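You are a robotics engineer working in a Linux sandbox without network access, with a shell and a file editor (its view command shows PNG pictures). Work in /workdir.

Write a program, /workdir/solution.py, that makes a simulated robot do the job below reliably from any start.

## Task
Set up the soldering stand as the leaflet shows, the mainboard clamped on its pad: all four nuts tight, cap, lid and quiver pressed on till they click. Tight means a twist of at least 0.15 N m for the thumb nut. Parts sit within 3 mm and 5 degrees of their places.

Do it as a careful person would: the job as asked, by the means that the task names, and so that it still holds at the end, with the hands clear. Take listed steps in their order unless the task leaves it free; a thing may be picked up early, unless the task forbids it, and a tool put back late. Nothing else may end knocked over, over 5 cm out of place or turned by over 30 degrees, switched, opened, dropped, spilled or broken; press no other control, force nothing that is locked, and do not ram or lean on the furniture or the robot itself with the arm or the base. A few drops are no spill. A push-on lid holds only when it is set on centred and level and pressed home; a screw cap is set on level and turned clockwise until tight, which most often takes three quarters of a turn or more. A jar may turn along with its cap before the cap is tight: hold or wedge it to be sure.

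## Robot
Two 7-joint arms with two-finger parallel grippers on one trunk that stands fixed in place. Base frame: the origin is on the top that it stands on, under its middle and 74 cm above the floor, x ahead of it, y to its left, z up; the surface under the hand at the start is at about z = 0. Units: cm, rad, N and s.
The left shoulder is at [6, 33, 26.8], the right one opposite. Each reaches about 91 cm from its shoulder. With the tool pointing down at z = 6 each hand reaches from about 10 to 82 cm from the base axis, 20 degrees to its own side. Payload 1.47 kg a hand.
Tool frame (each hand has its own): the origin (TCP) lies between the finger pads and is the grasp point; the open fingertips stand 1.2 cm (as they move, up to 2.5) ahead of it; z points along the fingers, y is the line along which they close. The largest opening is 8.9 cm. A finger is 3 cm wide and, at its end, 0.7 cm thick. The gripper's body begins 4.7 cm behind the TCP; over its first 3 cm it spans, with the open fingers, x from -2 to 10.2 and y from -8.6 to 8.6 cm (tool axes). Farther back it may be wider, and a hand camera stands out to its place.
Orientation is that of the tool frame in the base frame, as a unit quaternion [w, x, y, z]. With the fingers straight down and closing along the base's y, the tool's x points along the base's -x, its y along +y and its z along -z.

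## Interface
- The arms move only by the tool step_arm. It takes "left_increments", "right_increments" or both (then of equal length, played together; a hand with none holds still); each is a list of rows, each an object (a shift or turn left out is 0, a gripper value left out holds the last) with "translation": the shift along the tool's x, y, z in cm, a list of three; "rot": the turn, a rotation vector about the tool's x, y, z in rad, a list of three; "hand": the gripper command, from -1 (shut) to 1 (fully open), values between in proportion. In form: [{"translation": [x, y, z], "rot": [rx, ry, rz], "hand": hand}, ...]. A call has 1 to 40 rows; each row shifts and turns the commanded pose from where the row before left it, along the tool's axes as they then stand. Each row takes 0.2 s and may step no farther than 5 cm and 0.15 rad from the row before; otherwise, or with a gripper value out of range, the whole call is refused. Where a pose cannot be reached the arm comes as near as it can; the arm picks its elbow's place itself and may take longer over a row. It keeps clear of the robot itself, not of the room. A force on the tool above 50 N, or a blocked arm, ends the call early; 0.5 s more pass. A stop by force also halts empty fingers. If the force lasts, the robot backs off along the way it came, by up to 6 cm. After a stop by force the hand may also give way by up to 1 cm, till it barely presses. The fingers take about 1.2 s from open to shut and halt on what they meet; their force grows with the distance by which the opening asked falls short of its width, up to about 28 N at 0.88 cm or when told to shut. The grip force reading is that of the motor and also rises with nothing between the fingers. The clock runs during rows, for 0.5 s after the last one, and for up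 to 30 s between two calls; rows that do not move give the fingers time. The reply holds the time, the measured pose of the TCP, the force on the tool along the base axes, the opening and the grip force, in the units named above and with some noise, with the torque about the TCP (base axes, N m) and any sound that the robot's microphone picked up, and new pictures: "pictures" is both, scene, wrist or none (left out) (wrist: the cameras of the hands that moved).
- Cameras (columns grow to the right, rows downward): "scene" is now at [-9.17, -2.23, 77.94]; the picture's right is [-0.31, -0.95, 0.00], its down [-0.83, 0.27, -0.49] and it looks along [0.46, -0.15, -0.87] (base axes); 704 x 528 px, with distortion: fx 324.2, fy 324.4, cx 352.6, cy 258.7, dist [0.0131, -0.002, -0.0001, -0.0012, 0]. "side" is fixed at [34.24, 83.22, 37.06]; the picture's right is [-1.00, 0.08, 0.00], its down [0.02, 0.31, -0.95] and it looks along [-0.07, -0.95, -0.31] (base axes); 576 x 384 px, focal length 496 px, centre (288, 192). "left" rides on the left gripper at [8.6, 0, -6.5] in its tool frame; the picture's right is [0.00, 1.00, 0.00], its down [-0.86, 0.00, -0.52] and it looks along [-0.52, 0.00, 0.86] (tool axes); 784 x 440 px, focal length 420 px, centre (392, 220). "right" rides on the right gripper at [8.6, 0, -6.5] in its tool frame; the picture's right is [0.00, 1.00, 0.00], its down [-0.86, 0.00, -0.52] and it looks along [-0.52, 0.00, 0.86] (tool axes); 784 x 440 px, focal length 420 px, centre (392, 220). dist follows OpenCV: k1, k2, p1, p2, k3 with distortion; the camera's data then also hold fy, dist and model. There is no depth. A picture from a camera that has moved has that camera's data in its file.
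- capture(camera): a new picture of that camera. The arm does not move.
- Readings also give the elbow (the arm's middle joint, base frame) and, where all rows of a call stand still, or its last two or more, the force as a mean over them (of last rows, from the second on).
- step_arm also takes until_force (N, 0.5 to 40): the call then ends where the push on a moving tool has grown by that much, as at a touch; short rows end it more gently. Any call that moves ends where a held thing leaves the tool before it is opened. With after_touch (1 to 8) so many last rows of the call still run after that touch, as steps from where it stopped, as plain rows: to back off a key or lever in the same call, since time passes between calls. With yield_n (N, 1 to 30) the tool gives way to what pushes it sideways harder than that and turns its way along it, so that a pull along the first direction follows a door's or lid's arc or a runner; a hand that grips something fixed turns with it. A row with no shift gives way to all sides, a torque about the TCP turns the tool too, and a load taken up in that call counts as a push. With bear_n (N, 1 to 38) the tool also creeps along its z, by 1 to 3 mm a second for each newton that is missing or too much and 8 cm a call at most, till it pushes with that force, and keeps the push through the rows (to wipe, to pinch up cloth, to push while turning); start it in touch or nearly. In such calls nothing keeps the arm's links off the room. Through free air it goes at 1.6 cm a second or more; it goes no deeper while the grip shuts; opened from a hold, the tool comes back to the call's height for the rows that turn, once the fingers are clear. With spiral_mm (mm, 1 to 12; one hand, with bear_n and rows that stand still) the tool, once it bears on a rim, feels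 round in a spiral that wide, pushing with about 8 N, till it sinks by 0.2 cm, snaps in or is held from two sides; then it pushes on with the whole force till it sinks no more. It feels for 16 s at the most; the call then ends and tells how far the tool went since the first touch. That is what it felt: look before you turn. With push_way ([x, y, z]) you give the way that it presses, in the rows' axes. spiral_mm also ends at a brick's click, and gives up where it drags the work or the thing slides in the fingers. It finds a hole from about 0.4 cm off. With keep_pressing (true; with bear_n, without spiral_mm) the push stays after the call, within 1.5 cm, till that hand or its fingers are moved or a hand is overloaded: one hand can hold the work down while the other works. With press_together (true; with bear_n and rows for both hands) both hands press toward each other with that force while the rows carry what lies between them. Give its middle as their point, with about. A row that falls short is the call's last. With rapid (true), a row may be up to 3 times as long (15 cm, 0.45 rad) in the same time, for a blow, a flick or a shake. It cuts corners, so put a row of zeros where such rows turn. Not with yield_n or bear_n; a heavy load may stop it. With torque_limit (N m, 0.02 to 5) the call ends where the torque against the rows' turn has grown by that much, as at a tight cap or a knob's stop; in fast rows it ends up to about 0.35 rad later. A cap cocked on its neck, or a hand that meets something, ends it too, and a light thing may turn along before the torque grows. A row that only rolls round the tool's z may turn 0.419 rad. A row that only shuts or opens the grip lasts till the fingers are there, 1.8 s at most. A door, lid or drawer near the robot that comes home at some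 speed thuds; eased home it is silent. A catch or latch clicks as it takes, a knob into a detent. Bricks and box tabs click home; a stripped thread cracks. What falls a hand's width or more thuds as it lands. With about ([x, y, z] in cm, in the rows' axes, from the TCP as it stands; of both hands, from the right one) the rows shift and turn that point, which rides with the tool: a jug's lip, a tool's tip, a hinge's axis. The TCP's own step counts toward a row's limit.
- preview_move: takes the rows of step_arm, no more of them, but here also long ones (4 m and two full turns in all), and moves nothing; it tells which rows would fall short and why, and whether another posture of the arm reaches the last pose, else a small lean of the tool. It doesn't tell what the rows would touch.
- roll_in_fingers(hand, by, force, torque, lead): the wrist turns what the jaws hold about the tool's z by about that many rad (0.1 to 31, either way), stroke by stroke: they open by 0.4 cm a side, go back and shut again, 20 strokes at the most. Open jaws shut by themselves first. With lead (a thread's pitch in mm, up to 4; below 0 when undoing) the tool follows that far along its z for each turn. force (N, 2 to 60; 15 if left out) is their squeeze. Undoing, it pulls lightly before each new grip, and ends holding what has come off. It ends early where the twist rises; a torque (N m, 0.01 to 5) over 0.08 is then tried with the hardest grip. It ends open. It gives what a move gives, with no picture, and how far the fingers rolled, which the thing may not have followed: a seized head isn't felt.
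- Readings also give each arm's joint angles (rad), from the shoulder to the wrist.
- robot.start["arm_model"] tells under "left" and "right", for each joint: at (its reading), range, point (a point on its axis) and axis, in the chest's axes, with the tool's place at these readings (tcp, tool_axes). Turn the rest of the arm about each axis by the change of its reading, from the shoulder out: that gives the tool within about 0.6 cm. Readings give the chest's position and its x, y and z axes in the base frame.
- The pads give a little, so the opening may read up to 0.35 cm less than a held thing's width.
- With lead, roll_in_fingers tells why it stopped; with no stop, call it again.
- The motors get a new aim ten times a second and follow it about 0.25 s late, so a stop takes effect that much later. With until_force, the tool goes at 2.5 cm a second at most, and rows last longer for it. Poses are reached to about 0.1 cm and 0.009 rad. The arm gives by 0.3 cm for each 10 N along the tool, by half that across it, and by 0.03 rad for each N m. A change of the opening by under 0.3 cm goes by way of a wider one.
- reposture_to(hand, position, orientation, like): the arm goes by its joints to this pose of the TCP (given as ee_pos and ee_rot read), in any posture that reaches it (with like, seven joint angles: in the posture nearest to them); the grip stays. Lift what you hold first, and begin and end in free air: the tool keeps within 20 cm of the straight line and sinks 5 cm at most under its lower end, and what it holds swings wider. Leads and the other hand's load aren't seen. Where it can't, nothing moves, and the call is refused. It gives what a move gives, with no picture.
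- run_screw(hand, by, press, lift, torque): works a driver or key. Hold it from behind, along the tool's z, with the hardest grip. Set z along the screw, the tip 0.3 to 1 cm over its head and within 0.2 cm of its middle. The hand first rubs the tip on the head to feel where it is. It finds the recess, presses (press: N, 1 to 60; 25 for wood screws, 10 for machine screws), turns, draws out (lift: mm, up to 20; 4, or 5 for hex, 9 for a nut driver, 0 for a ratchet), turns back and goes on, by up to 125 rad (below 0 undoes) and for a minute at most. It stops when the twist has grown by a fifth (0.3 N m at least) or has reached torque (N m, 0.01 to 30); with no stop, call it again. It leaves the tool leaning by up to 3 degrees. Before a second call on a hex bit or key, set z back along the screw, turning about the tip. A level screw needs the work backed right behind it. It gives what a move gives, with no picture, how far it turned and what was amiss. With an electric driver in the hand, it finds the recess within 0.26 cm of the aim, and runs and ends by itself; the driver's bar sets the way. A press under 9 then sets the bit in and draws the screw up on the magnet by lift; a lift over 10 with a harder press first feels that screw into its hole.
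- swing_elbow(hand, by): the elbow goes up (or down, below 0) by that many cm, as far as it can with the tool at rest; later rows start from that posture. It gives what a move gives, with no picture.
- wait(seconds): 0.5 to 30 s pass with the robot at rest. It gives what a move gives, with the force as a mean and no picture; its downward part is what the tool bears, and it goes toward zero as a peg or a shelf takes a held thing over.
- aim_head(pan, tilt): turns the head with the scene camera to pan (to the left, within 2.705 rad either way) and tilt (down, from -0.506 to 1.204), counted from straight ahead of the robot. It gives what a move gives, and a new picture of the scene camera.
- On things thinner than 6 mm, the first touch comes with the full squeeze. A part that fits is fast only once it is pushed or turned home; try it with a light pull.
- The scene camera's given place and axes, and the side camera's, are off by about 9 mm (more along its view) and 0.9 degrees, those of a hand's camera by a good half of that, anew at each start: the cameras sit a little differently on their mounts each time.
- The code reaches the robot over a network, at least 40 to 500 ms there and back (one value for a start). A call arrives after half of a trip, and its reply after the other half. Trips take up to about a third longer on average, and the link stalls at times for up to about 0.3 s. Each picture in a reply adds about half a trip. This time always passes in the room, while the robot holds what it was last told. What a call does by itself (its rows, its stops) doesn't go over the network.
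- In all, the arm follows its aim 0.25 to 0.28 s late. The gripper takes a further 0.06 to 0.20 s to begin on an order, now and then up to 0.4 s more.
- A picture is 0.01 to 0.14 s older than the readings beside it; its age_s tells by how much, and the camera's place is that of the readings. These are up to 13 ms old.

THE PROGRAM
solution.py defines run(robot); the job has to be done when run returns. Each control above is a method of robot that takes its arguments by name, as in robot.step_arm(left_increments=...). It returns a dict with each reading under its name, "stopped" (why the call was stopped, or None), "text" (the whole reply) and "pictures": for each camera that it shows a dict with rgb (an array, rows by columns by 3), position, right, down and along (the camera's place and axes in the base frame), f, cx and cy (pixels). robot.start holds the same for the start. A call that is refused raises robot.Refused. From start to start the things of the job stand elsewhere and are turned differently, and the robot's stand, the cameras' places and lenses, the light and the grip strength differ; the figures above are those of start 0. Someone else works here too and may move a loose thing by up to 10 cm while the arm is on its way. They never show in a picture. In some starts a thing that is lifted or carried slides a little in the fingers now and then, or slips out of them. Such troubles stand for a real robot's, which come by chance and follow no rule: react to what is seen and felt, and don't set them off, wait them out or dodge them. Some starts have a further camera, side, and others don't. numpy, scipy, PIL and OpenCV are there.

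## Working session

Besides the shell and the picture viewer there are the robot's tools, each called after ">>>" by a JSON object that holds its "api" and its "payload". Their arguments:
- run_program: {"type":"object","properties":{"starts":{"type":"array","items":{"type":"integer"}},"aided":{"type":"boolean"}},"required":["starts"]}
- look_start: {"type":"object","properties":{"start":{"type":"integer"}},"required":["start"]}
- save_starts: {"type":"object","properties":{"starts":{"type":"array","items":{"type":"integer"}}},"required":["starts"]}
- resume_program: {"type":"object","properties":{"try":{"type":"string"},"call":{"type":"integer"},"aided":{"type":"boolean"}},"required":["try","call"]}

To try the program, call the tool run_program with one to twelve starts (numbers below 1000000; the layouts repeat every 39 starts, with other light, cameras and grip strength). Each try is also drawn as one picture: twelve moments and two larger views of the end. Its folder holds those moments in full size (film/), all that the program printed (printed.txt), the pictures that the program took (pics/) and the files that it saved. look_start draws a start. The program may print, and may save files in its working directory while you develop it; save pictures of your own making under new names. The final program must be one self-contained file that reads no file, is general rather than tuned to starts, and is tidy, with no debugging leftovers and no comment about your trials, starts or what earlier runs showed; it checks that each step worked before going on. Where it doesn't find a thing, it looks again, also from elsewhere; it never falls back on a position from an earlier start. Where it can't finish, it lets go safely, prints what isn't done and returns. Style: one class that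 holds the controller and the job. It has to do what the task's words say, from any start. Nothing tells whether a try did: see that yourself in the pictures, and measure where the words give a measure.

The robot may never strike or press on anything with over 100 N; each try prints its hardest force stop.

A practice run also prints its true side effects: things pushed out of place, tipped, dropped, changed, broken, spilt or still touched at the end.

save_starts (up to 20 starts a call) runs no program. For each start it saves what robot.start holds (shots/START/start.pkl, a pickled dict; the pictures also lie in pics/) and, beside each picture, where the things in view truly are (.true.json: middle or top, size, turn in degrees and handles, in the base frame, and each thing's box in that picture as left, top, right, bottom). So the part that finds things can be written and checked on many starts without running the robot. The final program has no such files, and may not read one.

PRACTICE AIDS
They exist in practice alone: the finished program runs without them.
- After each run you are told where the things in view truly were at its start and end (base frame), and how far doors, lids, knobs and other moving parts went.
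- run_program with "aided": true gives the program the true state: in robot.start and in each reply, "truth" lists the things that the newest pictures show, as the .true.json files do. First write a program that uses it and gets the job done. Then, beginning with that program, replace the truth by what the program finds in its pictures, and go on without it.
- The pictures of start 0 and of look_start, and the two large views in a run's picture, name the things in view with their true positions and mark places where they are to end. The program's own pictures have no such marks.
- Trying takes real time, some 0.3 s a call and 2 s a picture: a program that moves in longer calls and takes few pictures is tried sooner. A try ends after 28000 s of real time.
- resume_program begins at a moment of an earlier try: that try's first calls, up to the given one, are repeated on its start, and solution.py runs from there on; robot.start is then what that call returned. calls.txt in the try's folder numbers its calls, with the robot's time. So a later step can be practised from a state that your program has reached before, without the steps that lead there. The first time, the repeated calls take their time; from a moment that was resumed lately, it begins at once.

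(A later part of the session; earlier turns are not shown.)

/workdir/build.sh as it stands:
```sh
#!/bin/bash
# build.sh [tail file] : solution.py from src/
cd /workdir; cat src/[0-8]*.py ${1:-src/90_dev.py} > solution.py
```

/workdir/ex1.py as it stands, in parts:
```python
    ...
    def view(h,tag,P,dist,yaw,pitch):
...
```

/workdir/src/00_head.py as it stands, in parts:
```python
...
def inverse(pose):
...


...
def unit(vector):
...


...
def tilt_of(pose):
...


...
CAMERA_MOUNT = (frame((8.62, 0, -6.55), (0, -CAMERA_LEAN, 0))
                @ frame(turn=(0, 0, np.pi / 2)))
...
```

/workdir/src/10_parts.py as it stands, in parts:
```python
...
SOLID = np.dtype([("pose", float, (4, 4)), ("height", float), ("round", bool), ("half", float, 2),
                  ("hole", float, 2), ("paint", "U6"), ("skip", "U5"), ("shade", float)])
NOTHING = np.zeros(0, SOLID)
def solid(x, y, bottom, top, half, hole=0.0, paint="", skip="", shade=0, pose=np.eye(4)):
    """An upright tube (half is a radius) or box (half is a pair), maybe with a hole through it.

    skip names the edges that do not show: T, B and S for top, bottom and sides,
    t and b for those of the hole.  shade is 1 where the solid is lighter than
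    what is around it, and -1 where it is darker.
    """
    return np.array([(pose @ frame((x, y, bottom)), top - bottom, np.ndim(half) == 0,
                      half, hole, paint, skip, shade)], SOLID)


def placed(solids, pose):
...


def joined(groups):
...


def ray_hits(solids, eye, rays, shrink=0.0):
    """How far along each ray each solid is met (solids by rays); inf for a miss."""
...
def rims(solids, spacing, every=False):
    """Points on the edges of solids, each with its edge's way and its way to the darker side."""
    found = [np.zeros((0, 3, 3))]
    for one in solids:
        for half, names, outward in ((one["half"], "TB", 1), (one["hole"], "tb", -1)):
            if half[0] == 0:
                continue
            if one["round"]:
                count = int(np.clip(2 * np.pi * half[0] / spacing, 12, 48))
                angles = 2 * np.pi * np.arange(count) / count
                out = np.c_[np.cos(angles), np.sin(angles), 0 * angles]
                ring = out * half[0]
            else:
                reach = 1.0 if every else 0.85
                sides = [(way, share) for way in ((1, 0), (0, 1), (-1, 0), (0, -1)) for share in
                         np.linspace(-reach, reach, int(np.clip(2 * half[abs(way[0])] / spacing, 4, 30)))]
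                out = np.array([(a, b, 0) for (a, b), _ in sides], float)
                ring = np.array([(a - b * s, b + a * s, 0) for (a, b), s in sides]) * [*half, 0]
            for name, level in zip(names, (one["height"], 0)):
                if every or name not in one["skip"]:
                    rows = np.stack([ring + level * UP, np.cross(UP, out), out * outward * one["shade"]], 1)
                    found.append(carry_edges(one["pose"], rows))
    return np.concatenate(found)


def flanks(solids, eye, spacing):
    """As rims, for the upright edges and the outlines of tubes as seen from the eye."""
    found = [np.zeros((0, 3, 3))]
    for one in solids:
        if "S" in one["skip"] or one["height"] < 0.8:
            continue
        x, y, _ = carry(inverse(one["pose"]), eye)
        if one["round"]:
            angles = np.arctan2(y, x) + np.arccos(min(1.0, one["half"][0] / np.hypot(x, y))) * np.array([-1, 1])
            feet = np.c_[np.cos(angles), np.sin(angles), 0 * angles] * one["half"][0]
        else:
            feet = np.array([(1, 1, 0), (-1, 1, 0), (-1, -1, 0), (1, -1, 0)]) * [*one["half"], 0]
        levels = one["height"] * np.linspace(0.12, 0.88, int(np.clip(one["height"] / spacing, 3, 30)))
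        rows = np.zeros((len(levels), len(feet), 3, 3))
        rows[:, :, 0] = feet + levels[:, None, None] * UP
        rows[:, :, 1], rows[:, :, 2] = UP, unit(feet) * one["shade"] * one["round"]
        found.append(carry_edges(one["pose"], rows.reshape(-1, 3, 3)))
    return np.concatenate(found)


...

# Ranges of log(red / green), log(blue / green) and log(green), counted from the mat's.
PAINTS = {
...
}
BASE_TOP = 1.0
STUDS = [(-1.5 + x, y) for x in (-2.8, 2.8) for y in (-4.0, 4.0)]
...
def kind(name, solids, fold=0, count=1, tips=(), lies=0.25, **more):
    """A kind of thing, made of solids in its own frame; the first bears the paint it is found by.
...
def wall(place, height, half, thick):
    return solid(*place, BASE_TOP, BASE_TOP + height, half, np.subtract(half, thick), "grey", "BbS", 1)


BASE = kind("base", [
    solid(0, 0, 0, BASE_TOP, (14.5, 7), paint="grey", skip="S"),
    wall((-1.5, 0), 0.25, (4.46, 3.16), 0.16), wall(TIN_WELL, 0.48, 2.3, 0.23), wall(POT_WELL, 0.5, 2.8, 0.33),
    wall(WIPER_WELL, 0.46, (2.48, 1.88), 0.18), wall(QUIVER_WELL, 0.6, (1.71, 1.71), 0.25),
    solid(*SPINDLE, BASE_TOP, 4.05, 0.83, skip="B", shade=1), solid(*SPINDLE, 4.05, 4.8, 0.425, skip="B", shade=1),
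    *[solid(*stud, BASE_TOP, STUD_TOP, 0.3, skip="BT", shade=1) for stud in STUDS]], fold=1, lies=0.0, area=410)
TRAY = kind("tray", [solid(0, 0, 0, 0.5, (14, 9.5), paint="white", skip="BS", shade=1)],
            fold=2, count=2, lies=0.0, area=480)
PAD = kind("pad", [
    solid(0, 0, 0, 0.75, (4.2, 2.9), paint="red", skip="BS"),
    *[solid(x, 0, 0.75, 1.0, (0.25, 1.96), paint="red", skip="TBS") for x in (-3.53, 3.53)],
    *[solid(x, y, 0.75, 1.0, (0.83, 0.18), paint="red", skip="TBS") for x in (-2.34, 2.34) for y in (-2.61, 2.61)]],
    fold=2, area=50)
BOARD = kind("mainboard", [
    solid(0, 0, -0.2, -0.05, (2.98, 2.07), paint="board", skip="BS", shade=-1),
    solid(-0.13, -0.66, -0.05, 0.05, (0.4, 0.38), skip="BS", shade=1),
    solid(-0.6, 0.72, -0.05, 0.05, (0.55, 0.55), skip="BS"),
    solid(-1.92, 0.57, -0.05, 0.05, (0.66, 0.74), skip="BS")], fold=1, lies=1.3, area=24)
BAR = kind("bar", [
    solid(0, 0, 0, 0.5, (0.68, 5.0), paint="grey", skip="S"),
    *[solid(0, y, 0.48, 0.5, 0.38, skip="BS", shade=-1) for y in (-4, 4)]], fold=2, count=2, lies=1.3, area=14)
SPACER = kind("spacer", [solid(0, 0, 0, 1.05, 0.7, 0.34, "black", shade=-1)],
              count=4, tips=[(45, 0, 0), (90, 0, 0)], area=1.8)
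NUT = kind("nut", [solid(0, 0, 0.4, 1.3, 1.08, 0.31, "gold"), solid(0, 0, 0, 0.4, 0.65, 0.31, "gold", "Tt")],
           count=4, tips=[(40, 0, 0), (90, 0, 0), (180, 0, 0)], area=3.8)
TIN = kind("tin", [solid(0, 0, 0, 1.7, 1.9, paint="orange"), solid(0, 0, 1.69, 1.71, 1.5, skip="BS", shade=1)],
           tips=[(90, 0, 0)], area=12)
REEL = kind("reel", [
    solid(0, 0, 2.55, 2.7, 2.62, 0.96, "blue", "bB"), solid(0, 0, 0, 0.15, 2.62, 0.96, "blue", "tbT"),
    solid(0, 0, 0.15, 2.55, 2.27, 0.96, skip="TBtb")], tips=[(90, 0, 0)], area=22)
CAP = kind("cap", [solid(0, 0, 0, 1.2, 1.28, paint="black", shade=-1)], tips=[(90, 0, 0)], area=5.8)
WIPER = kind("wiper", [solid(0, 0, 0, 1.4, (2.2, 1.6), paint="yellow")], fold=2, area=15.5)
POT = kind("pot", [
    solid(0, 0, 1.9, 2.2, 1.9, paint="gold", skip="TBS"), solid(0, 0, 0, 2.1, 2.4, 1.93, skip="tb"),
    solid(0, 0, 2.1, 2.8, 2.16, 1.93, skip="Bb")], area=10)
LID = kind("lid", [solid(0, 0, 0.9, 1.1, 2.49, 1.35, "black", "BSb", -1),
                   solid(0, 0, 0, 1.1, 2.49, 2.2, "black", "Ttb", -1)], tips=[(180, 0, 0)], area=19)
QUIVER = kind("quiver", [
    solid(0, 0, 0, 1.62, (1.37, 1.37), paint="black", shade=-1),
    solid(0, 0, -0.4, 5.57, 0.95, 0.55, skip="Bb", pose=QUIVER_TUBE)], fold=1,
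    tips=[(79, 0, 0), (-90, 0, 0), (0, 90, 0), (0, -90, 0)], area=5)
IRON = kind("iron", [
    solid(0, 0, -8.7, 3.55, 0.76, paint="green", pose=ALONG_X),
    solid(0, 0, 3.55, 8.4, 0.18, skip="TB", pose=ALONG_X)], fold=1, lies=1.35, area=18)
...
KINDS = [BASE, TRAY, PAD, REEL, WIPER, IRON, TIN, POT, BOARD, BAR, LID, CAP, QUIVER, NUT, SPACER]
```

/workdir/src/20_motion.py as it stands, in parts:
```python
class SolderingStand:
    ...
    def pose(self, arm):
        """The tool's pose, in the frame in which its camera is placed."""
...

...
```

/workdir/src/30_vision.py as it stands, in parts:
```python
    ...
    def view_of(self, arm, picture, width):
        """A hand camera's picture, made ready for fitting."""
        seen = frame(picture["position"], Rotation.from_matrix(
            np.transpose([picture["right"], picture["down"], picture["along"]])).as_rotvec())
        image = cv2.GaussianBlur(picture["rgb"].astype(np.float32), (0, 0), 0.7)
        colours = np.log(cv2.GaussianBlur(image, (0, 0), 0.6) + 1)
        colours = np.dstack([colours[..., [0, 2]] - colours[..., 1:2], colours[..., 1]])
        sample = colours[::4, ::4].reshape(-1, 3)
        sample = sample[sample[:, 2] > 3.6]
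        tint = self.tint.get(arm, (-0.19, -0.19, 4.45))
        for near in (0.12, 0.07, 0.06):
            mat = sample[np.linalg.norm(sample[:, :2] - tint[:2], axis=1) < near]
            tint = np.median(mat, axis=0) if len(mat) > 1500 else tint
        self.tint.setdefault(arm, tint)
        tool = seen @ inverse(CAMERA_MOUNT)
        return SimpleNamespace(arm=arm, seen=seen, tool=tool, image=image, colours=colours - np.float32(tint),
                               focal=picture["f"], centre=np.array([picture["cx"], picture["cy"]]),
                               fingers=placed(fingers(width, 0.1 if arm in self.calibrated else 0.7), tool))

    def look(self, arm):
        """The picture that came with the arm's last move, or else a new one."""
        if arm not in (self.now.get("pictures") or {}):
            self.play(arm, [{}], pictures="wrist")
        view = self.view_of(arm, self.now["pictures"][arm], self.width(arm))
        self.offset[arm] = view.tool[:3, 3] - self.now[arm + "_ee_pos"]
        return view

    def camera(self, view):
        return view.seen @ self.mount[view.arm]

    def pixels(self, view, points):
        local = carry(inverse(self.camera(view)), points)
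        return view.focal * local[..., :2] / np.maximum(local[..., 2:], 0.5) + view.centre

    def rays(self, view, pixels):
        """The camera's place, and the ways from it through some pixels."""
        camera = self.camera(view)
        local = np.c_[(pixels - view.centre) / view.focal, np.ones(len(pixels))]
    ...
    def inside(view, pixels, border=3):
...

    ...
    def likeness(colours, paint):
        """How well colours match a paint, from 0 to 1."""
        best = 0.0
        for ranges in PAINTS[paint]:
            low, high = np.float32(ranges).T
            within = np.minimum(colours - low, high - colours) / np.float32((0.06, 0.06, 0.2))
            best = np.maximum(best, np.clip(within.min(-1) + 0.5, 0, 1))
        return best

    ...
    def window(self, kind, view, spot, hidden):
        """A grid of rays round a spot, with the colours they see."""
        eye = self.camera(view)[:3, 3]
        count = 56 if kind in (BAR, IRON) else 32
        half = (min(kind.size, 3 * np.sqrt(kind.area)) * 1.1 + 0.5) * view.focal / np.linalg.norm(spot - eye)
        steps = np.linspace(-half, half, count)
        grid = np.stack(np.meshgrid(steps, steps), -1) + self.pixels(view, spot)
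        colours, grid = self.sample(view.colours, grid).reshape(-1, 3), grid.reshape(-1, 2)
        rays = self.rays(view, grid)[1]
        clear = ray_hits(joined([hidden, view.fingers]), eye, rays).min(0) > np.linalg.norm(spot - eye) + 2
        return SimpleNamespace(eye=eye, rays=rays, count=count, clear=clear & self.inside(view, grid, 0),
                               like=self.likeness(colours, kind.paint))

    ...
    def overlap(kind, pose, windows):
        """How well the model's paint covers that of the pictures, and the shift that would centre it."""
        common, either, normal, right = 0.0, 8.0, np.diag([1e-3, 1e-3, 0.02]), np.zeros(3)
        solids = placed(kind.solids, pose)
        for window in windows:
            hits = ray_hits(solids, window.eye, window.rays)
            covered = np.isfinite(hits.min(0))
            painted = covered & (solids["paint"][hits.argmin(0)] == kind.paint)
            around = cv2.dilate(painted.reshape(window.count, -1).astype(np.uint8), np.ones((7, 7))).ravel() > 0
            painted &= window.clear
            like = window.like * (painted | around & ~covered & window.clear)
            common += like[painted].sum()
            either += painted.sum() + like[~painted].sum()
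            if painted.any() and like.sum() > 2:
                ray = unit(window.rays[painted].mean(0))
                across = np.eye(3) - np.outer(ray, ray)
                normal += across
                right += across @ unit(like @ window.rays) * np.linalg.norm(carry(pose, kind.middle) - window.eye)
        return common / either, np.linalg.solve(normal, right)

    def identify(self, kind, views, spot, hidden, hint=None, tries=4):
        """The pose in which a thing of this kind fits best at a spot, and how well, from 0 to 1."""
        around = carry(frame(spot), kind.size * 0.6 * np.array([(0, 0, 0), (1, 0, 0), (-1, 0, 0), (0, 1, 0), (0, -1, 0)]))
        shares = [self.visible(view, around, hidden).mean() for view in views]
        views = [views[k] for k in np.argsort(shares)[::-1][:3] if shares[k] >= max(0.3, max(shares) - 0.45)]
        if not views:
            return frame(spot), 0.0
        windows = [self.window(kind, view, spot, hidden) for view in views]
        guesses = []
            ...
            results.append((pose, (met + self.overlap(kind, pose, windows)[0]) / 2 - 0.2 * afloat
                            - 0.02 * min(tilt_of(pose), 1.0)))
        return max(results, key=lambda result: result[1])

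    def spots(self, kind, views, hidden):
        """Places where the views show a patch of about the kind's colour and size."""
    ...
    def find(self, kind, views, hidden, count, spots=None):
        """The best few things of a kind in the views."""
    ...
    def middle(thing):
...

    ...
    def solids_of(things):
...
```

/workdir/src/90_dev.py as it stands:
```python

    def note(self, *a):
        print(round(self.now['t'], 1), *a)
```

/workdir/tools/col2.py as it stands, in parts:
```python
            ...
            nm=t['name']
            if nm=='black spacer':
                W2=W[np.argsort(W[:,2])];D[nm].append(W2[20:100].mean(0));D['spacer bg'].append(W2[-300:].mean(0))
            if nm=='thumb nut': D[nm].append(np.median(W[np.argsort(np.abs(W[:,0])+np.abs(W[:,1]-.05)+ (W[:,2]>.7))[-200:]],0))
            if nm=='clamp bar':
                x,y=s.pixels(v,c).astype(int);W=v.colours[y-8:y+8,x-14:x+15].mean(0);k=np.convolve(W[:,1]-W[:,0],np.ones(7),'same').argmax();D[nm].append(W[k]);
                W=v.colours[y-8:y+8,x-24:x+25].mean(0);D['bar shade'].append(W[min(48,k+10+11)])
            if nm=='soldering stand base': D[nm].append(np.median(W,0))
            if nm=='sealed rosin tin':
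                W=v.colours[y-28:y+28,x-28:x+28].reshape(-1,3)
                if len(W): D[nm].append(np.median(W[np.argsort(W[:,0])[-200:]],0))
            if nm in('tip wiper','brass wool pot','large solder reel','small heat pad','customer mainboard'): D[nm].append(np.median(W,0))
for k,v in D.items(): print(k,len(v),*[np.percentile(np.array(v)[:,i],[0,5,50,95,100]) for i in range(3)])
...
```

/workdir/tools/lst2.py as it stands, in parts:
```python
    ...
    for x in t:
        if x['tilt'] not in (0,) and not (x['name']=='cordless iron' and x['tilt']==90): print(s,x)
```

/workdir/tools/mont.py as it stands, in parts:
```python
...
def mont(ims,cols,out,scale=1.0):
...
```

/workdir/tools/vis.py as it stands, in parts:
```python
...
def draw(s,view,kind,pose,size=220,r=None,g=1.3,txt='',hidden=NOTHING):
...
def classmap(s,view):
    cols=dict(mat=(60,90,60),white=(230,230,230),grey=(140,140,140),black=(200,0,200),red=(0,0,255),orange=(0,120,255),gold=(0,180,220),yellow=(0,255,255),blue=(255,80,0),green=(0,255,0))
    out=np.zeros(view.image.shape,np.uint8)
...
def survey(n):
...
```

```bash
cd /workdir; python3 - <<'E'
s=open('src/10_parts.py').read()
a=s.index("# Ranges of log"); b=s.index("BASE_TOP = ")
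s=s[:a]+'''# A colour is told by its logarithms, counted from the mat's: red and blue against
# green, cool (blue against red), light, and glint (light against its surroundings).
SOFTNESS = dict(red=0.06, blue=0.06, cool=0.04, light=0.2, glint=0.2)
PAINTS = {
    "mat": [dict(red=(-0.1, 0.09), blue=(-0.12, 0.1), light=(-0.8, 0.5))],
    "white": [dict(red=(0.11, 0.36), blue=(-0.05, 0.24), light=(0.25, 9))],
    "slate": [dict(red=(0.07, 0.3), blue=(0.08, 0.35), cool=(-0.05, 0.2), light=(-0.8, 0.5))],
    "grey": [dict(red=(0.09, 0.26), cool=(-0.1, 0.1), light=(-0.25, 0.5))],
    "black": [dict(red=(-0.1, 0.45), blue=(-0.22, 0.3), light=(-9, -0.7)),
              dict(red=(0.1, 0.3), blue=(0.06, 0.25), light=(-9, -0.25))],
    "board": [dict(red=(-2, 0.6), blue=(0.08, 2), cool=(-0.09, 2), light=(-9, 0.4)), dict(light=(-9, -0.4))],
    "red": [dict(red=(0.7, 9), blue=(-0.5, 0.3))],
    "orange": [dict(red=(0.38, 9), blue=(-9, -0.08))],
    "gold": [dict(red=(0.25, 0.7), blue=(-9, -0.22)), dict(red=(0.11, 0.4), blue=(-9, 0.16), glint=(0.55, 9))],
    "yellow": [dict(red=(0.12, 0.43), blue=(-9, -0.55), light=(-0.4, 9))],
    "blue": [dict(red=(-9, 0.12), blue=(0.35, 9))],
    "green": [dict(red=(-9, -0.22), blue=(-9, -0.1))],
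}
'''+s[b:]
s=s.replace('np.subtract(half, thick), "grey"','np.subtract(half, thick), "slate"').replace('(14.5, 7), paint="grey"','(14.5, 7), paint="slate"')
open('src/10_parts.py','w').write(s)
s=open('src/30_vision.py').read()
a=s.index("        colours = np.log(cv2.Gauss"); b=s.index("    def look(")
s=s[:a]+'''        tool = seen @ inverse(CAMERA_MOUNT)
        return SimpleNamespace(arm=arm, seen=seen, tool=tool, image=image,
                               colours=self.colours_of(arm, image, picture["f"] / seen[2, 3]),
                               focal=picture["f"], centre=np.array([picture["cx"], picture["cy"]]),
                               fingers=placed(fingers(width, 0.1 if arm in self.calibrated else 0.7), tool))

    def colours_of(self, arm, image, scale):
        """Red, blue, light and glint of each pixel; scale is in pixels to the cm."""
        logs = np.log(cv2.GaussianBlur(image, (0, 0), 0.6) + 1)
        tints, light = logs[..., [0, 2]] - logs[..., 1:2], logs[..., 1].copy()
        coarse, lit = tints[4::8, 4::8], light[4::8, 4::8]
        tint = self.tint.get(arm, np.float32((-0.19, -0.19)))
        for near in (0.12, 0.07, 0.06):
            mat = (np.linalg.norm(coarse - tint, axis=-1) < near) & (lit > 3.5)
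            tint = np.median(coarse[mat], axis=0) if mat.sum() > 400 else tint
        self.tint.setdefault(arm, tint)
        usual = np.median(lit[mat]) if mat.sum() > 200 else np.median(lit) - 0.3
        spread = [cv2.GaussianBlur(np.float32(layer), (0, 0), scale / 2) for layer in (mat * (lit - usual), mat)]
        level = cv2.resize(spread[0] / (spread[1] + 0.03), light.shape[::-1]) + usual
        glint = cv2.morphologyEx(light, cv2.MORPH_TOPHAT, np.ones((int(5 * scale),) * 2))
        return np.float32(np.dstack([tints - tint, light - level, glint]))

'''+s[b:]
a=s.index("        best = 0.0\n        for ranges"); b=s.index("    # ---",a)
s=s[:a]+'''        red, blue, light, glint = np.moveaxis(colours, -1, 0)
        values = dict(red=red, blue=blue, cool=blue - red, light=light, glint=glint)
        within = [np.min([np.minimum(values[name] - low, high - values[name]) / SOFTNESS[name]
                          for name, (low, high) in ranges.items()], axis=0) for ranges in PAINTS[paint]]
        return np.clip(np.max(within, axis=0) + 0.5, 0, 1)

'''+s[b:]
s=s.replace('''        clear = ray_hits(joined([hidden, view.fingers]), eye, rays).min(0) > np.linalg.norm(spot - eye) + 2
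        return SimpleNamespace(eye=eye, rays=rays, count=count, clear=clear & self.inside(view, grid, 0),
                               like=self.likeness(colours, kind.paint))''','''        clear = ray_hits(joined([hidden, view.fingers]), eye, rays).min(0)
        return SimpleNamespace(eye=eye, rays=rays, count=count, like=self.likeness(colours, kind.paint),
                               clear=np.where(self.inside(view, grid, 0), clear, 0.0))''')
s=s.replace('''            painted &= window.clear
            like = window.like * (painted | around & ~covered & window.clear)''','''            painted &= hits.min(0) < window.clear + 0.3
            like = window.like * (painted | around & ~covered & np.isinf(window.clear))''')
open('src/30_vision.py','w').write(s)
s=open('tools/vis.py').read()
s=s.replace("grey=(140,140,140),black","grey=(255,200,120),slate=(120,120,120),black")
open('tools/vis.py','w').write(s)
E
./build.sh; cat > tools/t_surv.py <<'E'
from vis import *
NAMES={'soldering stand base':BASE,'small heat pad':PAD,'customer mainboard':BOARD,'black spacer':SPACER,'clamp bar':BAR,'large solder reel':REEL,'sealed rosin tin':TIN,'brass wool pot':POT,'tip wiper':WIPER,'cordless iron':IRON,'thumb nut':NUT}
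ims=[]
for n in map(int,sys.argv[1:]):
    s,V=survey(n);t0=time.time();things=[];log=[];s.note=lambda *a:log.append(a)
    out=[]
    for k in KINDS:
        log.clear();f=s.find(k,V,s.solids_of(things),k.count);things+=f
        out.append(f"{k.name}:"+','.join(f'{t.score:.2f}' for t in f)+('!!!' if len(f)<k.count else '')+(f'({log[len(f)][-1]})' if len(log)>len(f) else ''))
    print(n,round(time.time()-t0),' '.join(out))
    for t in things:
        v=max(V,key=lambda v:-abs(s.pixels(v,s.middle(t))[1]-170));ims.append(draw(s,v,t.kind,t.pose,size=150 ,txt=f'{n} {t.kind.name} {np.degrees(tilt_of(t.pose)):.0f} z{t.pose[2,3]:.1f}'))
    while len(ims)%12: ims.append(np.zeros((150,150,3),np.uint8))
mont(ims,12,'/workdir/view/a.png')
E
cd tools; python3 t_surv.py 8 27 30 21
```

```text
Traceback (most recent call last):
  File "/workdir/tools/t_surv.py", line 8, in <module>
    log.clear();f=s.find(k,V,s.solids_of(things),k.count);things+=f
                  ~~~~~~^^^^^^^^^^^^^^^^^^^^^^^^^^^^^^^^^
  File "/workdir/solution.py", line 901, in find
    results = [self.identify(kind, views, spot, hidden) for spot in spots[:count + 8]]
               ~~~~~~~~~~~~~^^^^^^^^^^^^^^^^^^^^^^^^^^^
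  File "/workdir/solution.py", line 842, in identify
    windows = [self.window(kind, view, spot, hidden) for view in views]
               ~~~~~~~~~~~^^^^^^^^^^^^^^^^^^^^^^^^^^
  File "/workdir/solution.py", line 808, in window
    colours, grid = self.sample(view.colours, grid).reshape(-1, 3), grid.reshape(-1, 2)
                    ~~~~~~~~~~~~~~~~~~~~~~~~~~~~~~~~~~~~~~~^^^^^^^
ValueError: cannot reshape array of size 4096 into shape (3)
```

View /workdir/view/a.png

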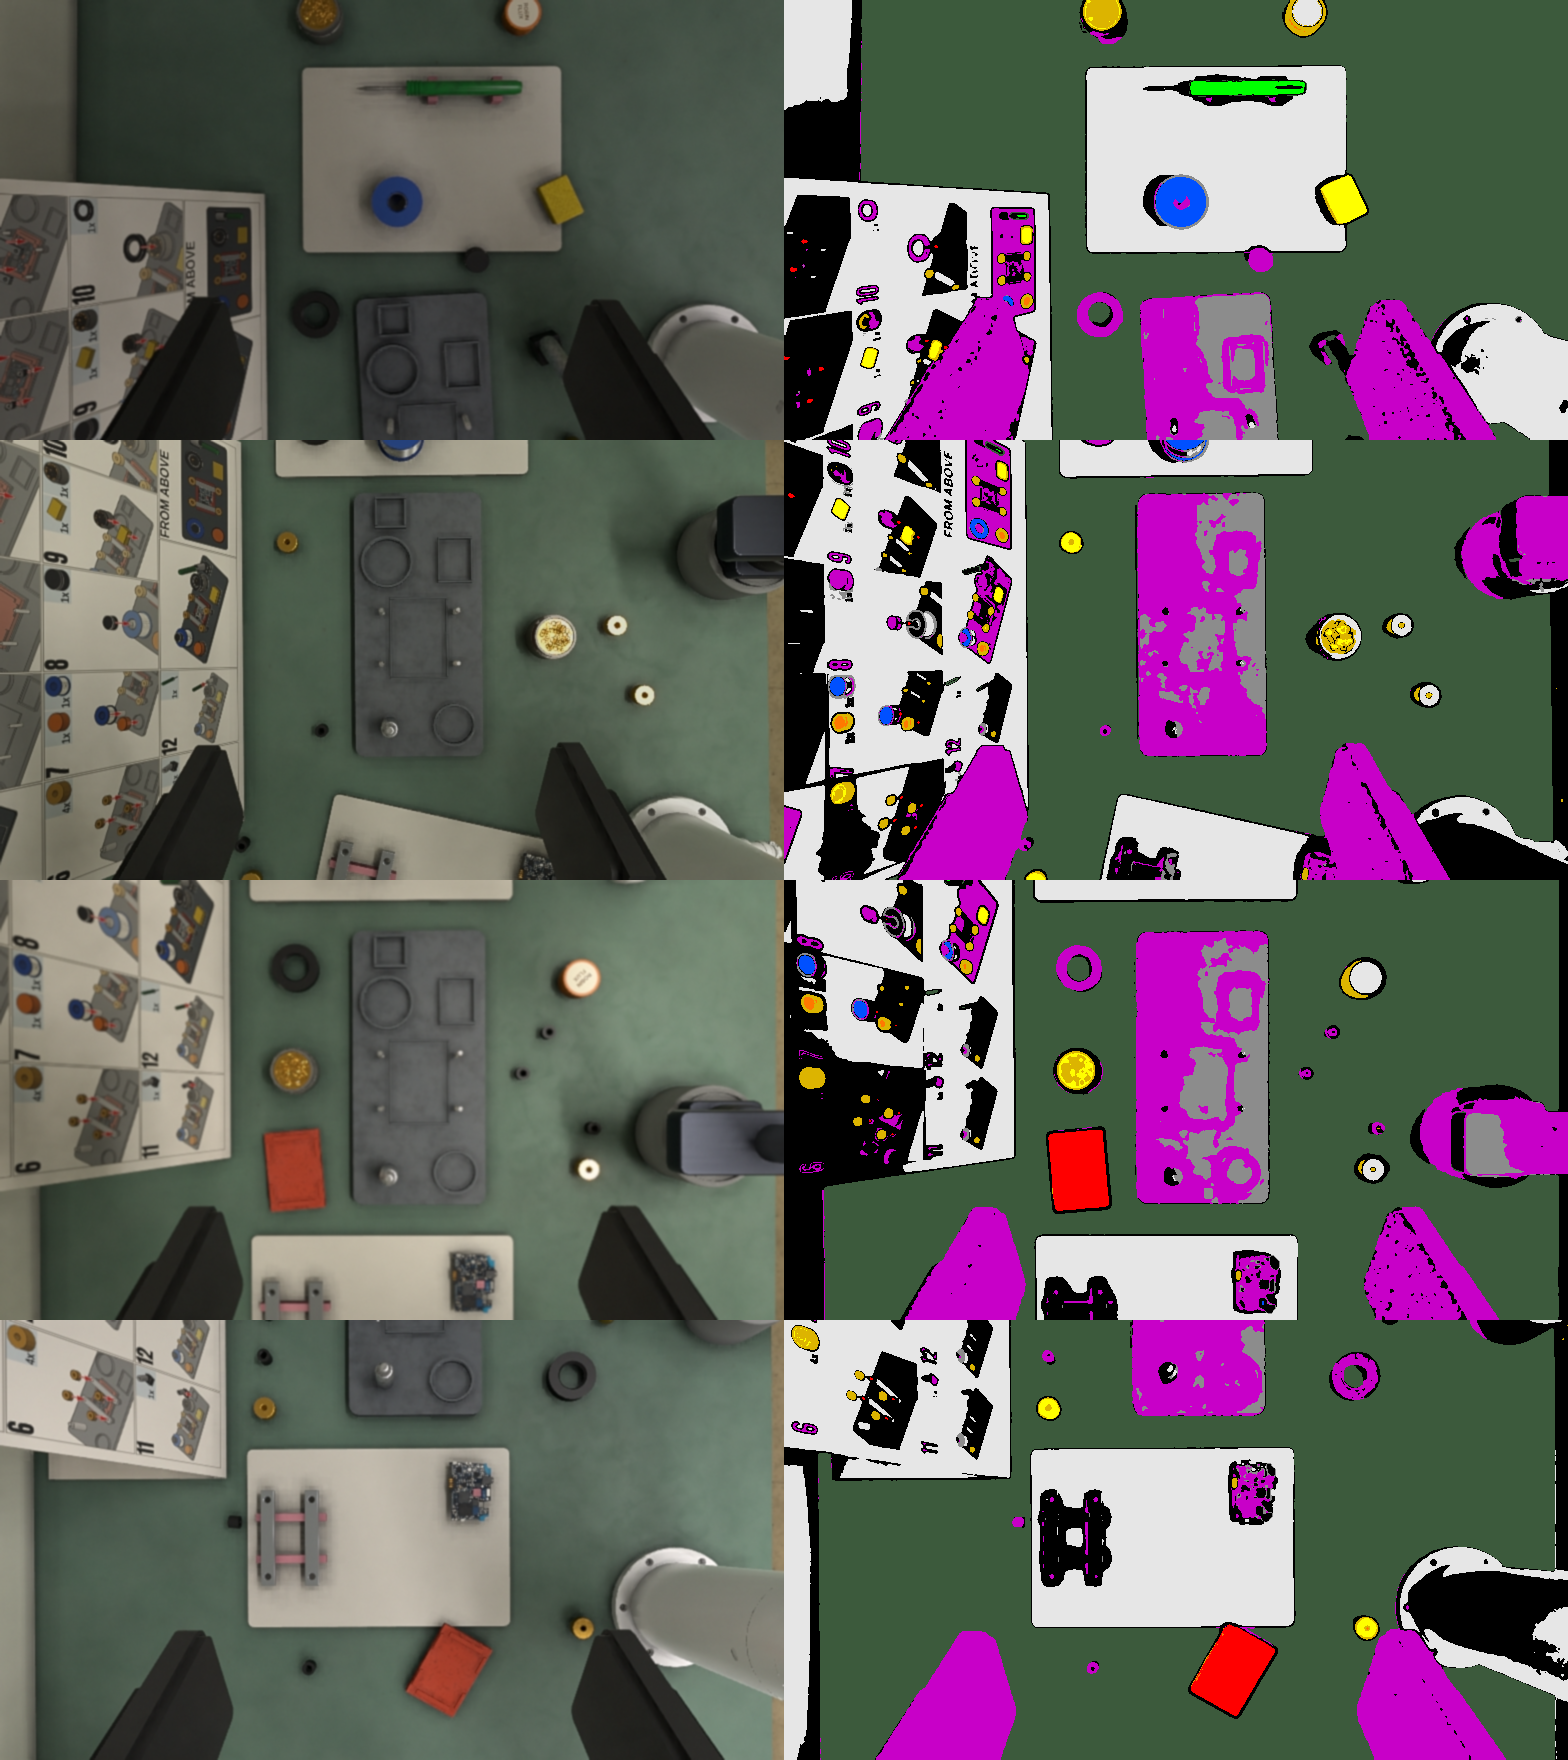

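```bash
cd /workdir; python3 - <<'E'
s=open('src/30_vision.py').read()
s=s.replace("grid).reshape(-1, 3), grid","grid).reshape(-1, 4), grid")
s=s.replace('''        views = [views[k] for k in np.argsort(shares)[::-1][:3] if shares[k] >= max(0.3, max(shares) - 0.45)]
''','''        views = [views[k] for k in np.argsort(shares)[::-1] if shares[k] >= max(0.3, max(shares) - 0.45)]
        views = [view for view in views if view.arm == views[0].arm][:3]
''')
open('src/30_vision.py','w').write(s)
E
./build.sh; cd tools; python3 t_surv.py 8 27 30 21
```

```text
Traceback (most recent call last):
  File "/workdir/tools/t_surv.py", line 8, in <module>
    log.clear();f=s.find(k,V,s.solids_of(things),k.count);things+=f
                  ~~~~~~^^^^^^^^^^^^^^^^^^^^^^^^^^^^^^^^^
  File "/workdir/solution.py", line 902, in find
    results = [self.identify(kind, views, spot, hidden) for spot in spots[:count + 8]]
               ~~~~~~~~~~~~~^^^^^^^^^^^^^^^^^^^^^^^^^^^
  File "/workdir/solution.py", line 855, in identify
    reaches = (kind.size / 10,) * (kind.size > 5) + (0.4, 0.3, 0.2, 0.1)
              ~~~~~~~~~~~~~~~~~~^~~~~~~~~~~~~~~~~
TypeError: can't multiply sequence by non-int of type 'numpy.bool'
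```

```bash
cd /workdir; sed -i 's|reaches = (kind.size / 10,) \* (kind.size > 5) + (0.4, 0.3, 0.2, 0.1)|reaches = (max(0.4, kind.size / 12), 0.35, 0.2, 0.1)|' src/30_vision.py; ./build.sh; cd tools; python3 t_surv.py 8 27 30 21
```

```text
8 5 base:0.80 tray:0.82,0.72(0.67) pad:0.88 reel:0.84 wiper:0.84 iron:0.79 tin:0.68(0.61) pot:0.57(0.49) mainboard:0.73(0.67) bar:0.88,0.84(0.33) lid:0.62(0.11) cap:0.67(0.53) quiver:!!!(0.37) nut:0.89,0.80,0.78,0.75(0.7) spacer:0.69,0.66,0.62,0.61(0.49)
27 7 base:0.67(0.17) tray:0.59,0.50 pad:0.79 reel:0.83 wiper:0.87 iron:0.71 tin:0.59(0.16) pot:0.78(0.45) mainboard:0.70(0.48) bar:0.83,0.82(0.68) lid:0.67(0.27) cap:0.75(0.44) quiver:0.64(0.34) nut:0.84,0.79,0.68,0.64(0.54) spacer:0.68,0.54,0.52,0.49(0.48)
30 6 base:0.81 tray:0.85,0.41 pad:0.91 reel:0.82 wiper:0.90 iron:0.84 tin:0.69(0.6) pot:0.52(0.43) mainboard:0.75(0.6) bar:0.81,0.80(0.56) lid:0.67(0.17) cap:0.69(0.51) quiver:!!!(0.34) nut:0.86,0.83,0.81,0.80(0.76) spacer:0.70,0.66,0.59,0.56(0.56)
21 7 base:0.86 tray:0.75!!!(0.17) pad:0.89 reel:0.89 wiper:0.92 iron:0.79 tin:0.80(0.73) pot:0.82(0.49) mainboard:0.80(0.56) bar:0.89,0.85(0.5) lid:0.69(0.28) cap:0.85(0.39) quiver:!!!(0.37) nut:0.89,0.87,0.84,0.72(0.61) spacer:0.70,0.70,0.67,0.60(0.5)
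```

View /workdir/view/a.png

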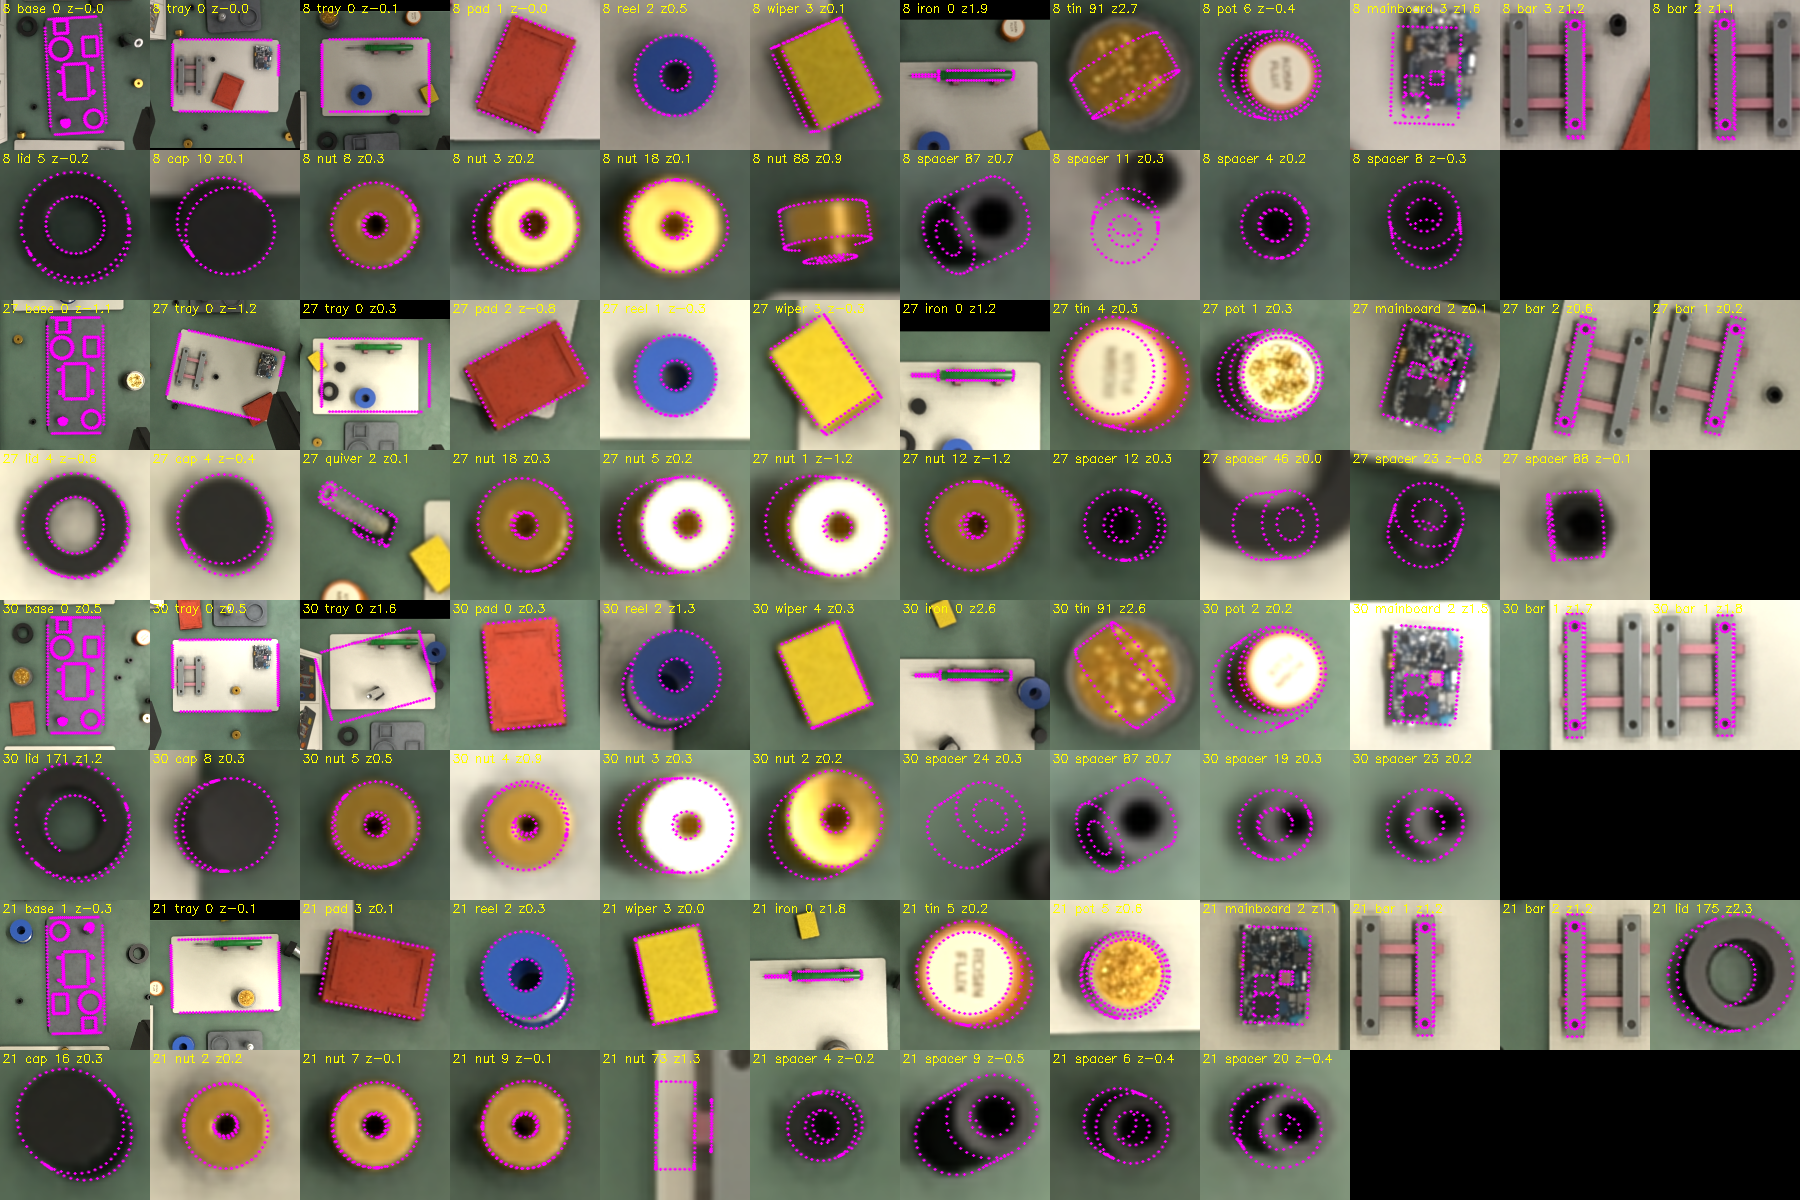

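```bash
cd /workdir; python3 - <<'E'
s=open('src/10_parts.py').read()
s=s.replace('("shade", float)])','("shade", float, 2)])')
s=s.replace('''shade is 1 where the solid is lighter than
    what is around it, and -1 where it is darker.''','''shade is 1 where the solid is lighter than what
    is around it and -1 where it is darker; a second figure tells the same of its hole.''')
s=s.replace('''for half, names, outward in ((one["half"], "TB", 1), (one["hole"], "tb", -1)):''','''for half, names, darker in zip((one["half"], one["hole"]), ("TB", "tb"), one["shade"] * [1, -1]):''')
s=s.replace('out * outward * one["shade"]','out * darker').replace('unit(feet) * one["shade"] *','unit(feet) * one["shade"][0] *')
s=s.replace('0.7, 0.34, "black", shade=-1)','0.7, 0.34, "black", "b", (0, 1))')
s=s.replace('1.08, 0.31, "gold"), solid(0, 0, 0, 0.4, 0.65, 0.31, "gold", "Tt")','1.08, 0.31, "gold", "b", (0, 1)), solid(0, 0, 0, 0.4, 0.65, 0.31, "gold", "Tt")')
s=s.replace('1.28, paint="black", shade=-1)','1.28, paint="black")').replace('"BSb", -1)','"BSb")').replace('"Ttb", -1)','"Ttb")').replace('(1.37, 1.37), paint="black", shade=-1)','(1.37, 1.37), paint="black")')
s=s.replace('1.71, 1.5, skip="BS", shade=1)','1.71, 1.55, 0, "white", "BS", 1)')
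s=s.replace('glint=(0.55, 9))','light=(0.45, 9), glint=(0.55, 9))')
s=s.replace('(14, 9.5), paint="white"','(14, 9.5), paint="white"')
open('src/10_parts.py','w').write(s)
s=open('src/30_vision.py').read()
s=s.replace('''count=count, like=self.likeness(colours, kind.paint),
''','''count=count,
                               like=np.array([self.likeness(colours, paint or "mat") for paint in kind.solids["paint"]]),
''')
a=s.index("            hits = ray_hits(solids, window.eye");b=s.index("            if painted.any()")
s=s[:a]+'''            hits = ray_hits(solids, window.eye, window.rays)
            depth, first = hits.min(0), hits.argmin(0)
            painted = np.isfinite(depth) & (solids["paint"][first] != "")
            around = cv2.dilate(painted.reshape(window.count, -1).astype(np.uint8), np.ones((7, 7))).ravel() > 0
            painted &= depth < window.clear + 0.3
            like = window.like[first, np.arange(len(first))]
            like *= painted | around & np.isinf(depth) & np.isinf(window.clear)
            common += like[painted].sum()
            either += painted.sum() + like[~painted].sum()
'''+s[b:]
s=s.replace("- 0.02 * min(tilt_of(pose), 1.0)","- 0.04 * min(tilt_of(pose), 1.5)")
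open('src/30_vision.py','w').write(s)
E
./build.sh; cd tools; cat > t_q.py <<'E'
from vis import *
ims=[]
for n,(u,v) in {21:(720,1615-1152),8:(1378-896,1590-1152),30:(1517-896,860-576),7:(633,383),13:(668,112),28:(1835-896,1497-1152)}.items():
    s,V=survey(n);r=s.room;P=np.array([r.back-2-v/8,r.right+118-u/8,1.])
    sp=s.spots(QUIVER,V,NOTHING);near=[p for p in sp if np.linalg.norm(p-P)<4]
    pose,sc=s.identify(QUIVER,V,near[0] if near else P,NOTHING)
    print(n,P,near,len(sp),sc,np.degrees(tilt_of(pose)))
    for v in sorted(V,key=lambda v:abs(s.pixels(v,P)[1]-170))[:2]:
        ims.append(draw(s,v,QUIVER,pose,size=280,r=6,txt=f'{n}'));im=v.image;v.image=np.dstack([s.likeness(v.colours,'black')*190]*3);ims.append(draw(s,v,QUIVER,pose,size=280,r=6));v.image=im
mont(ims,6,'/workdir/view/a.png')
E
python3 t_q.py
```

```text
21 [ 16.62 -27.     1.  ] [] 17 0.4335716163573353 89.98445292179808
8 [ 22.75 -34.75   1.  ] [array([ 23.75, -34.44,   1.06])] 14 0.33332900753907746 79.16306094575405
30 [ 33.   -29.12   1.  ] [array([ 33.2 , -29.27,   1.06])] 25 0.27877443606146146 0.9582461391074331
7 [ 25.12 -49.62   1.  ] [array([ 25.23, -49.41,   1.06])] 19 0.562920046507564 2.102665756032467
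13 [ 59.5 -28.    1. ] [array([ 59.19, -27.79,   1.06])] 15 0.7827680907978759 0.6817521152238792
28 [ 19.88 -84.88   1.  ] [] 20 0.05185448973265651 0.0470711500957664
```

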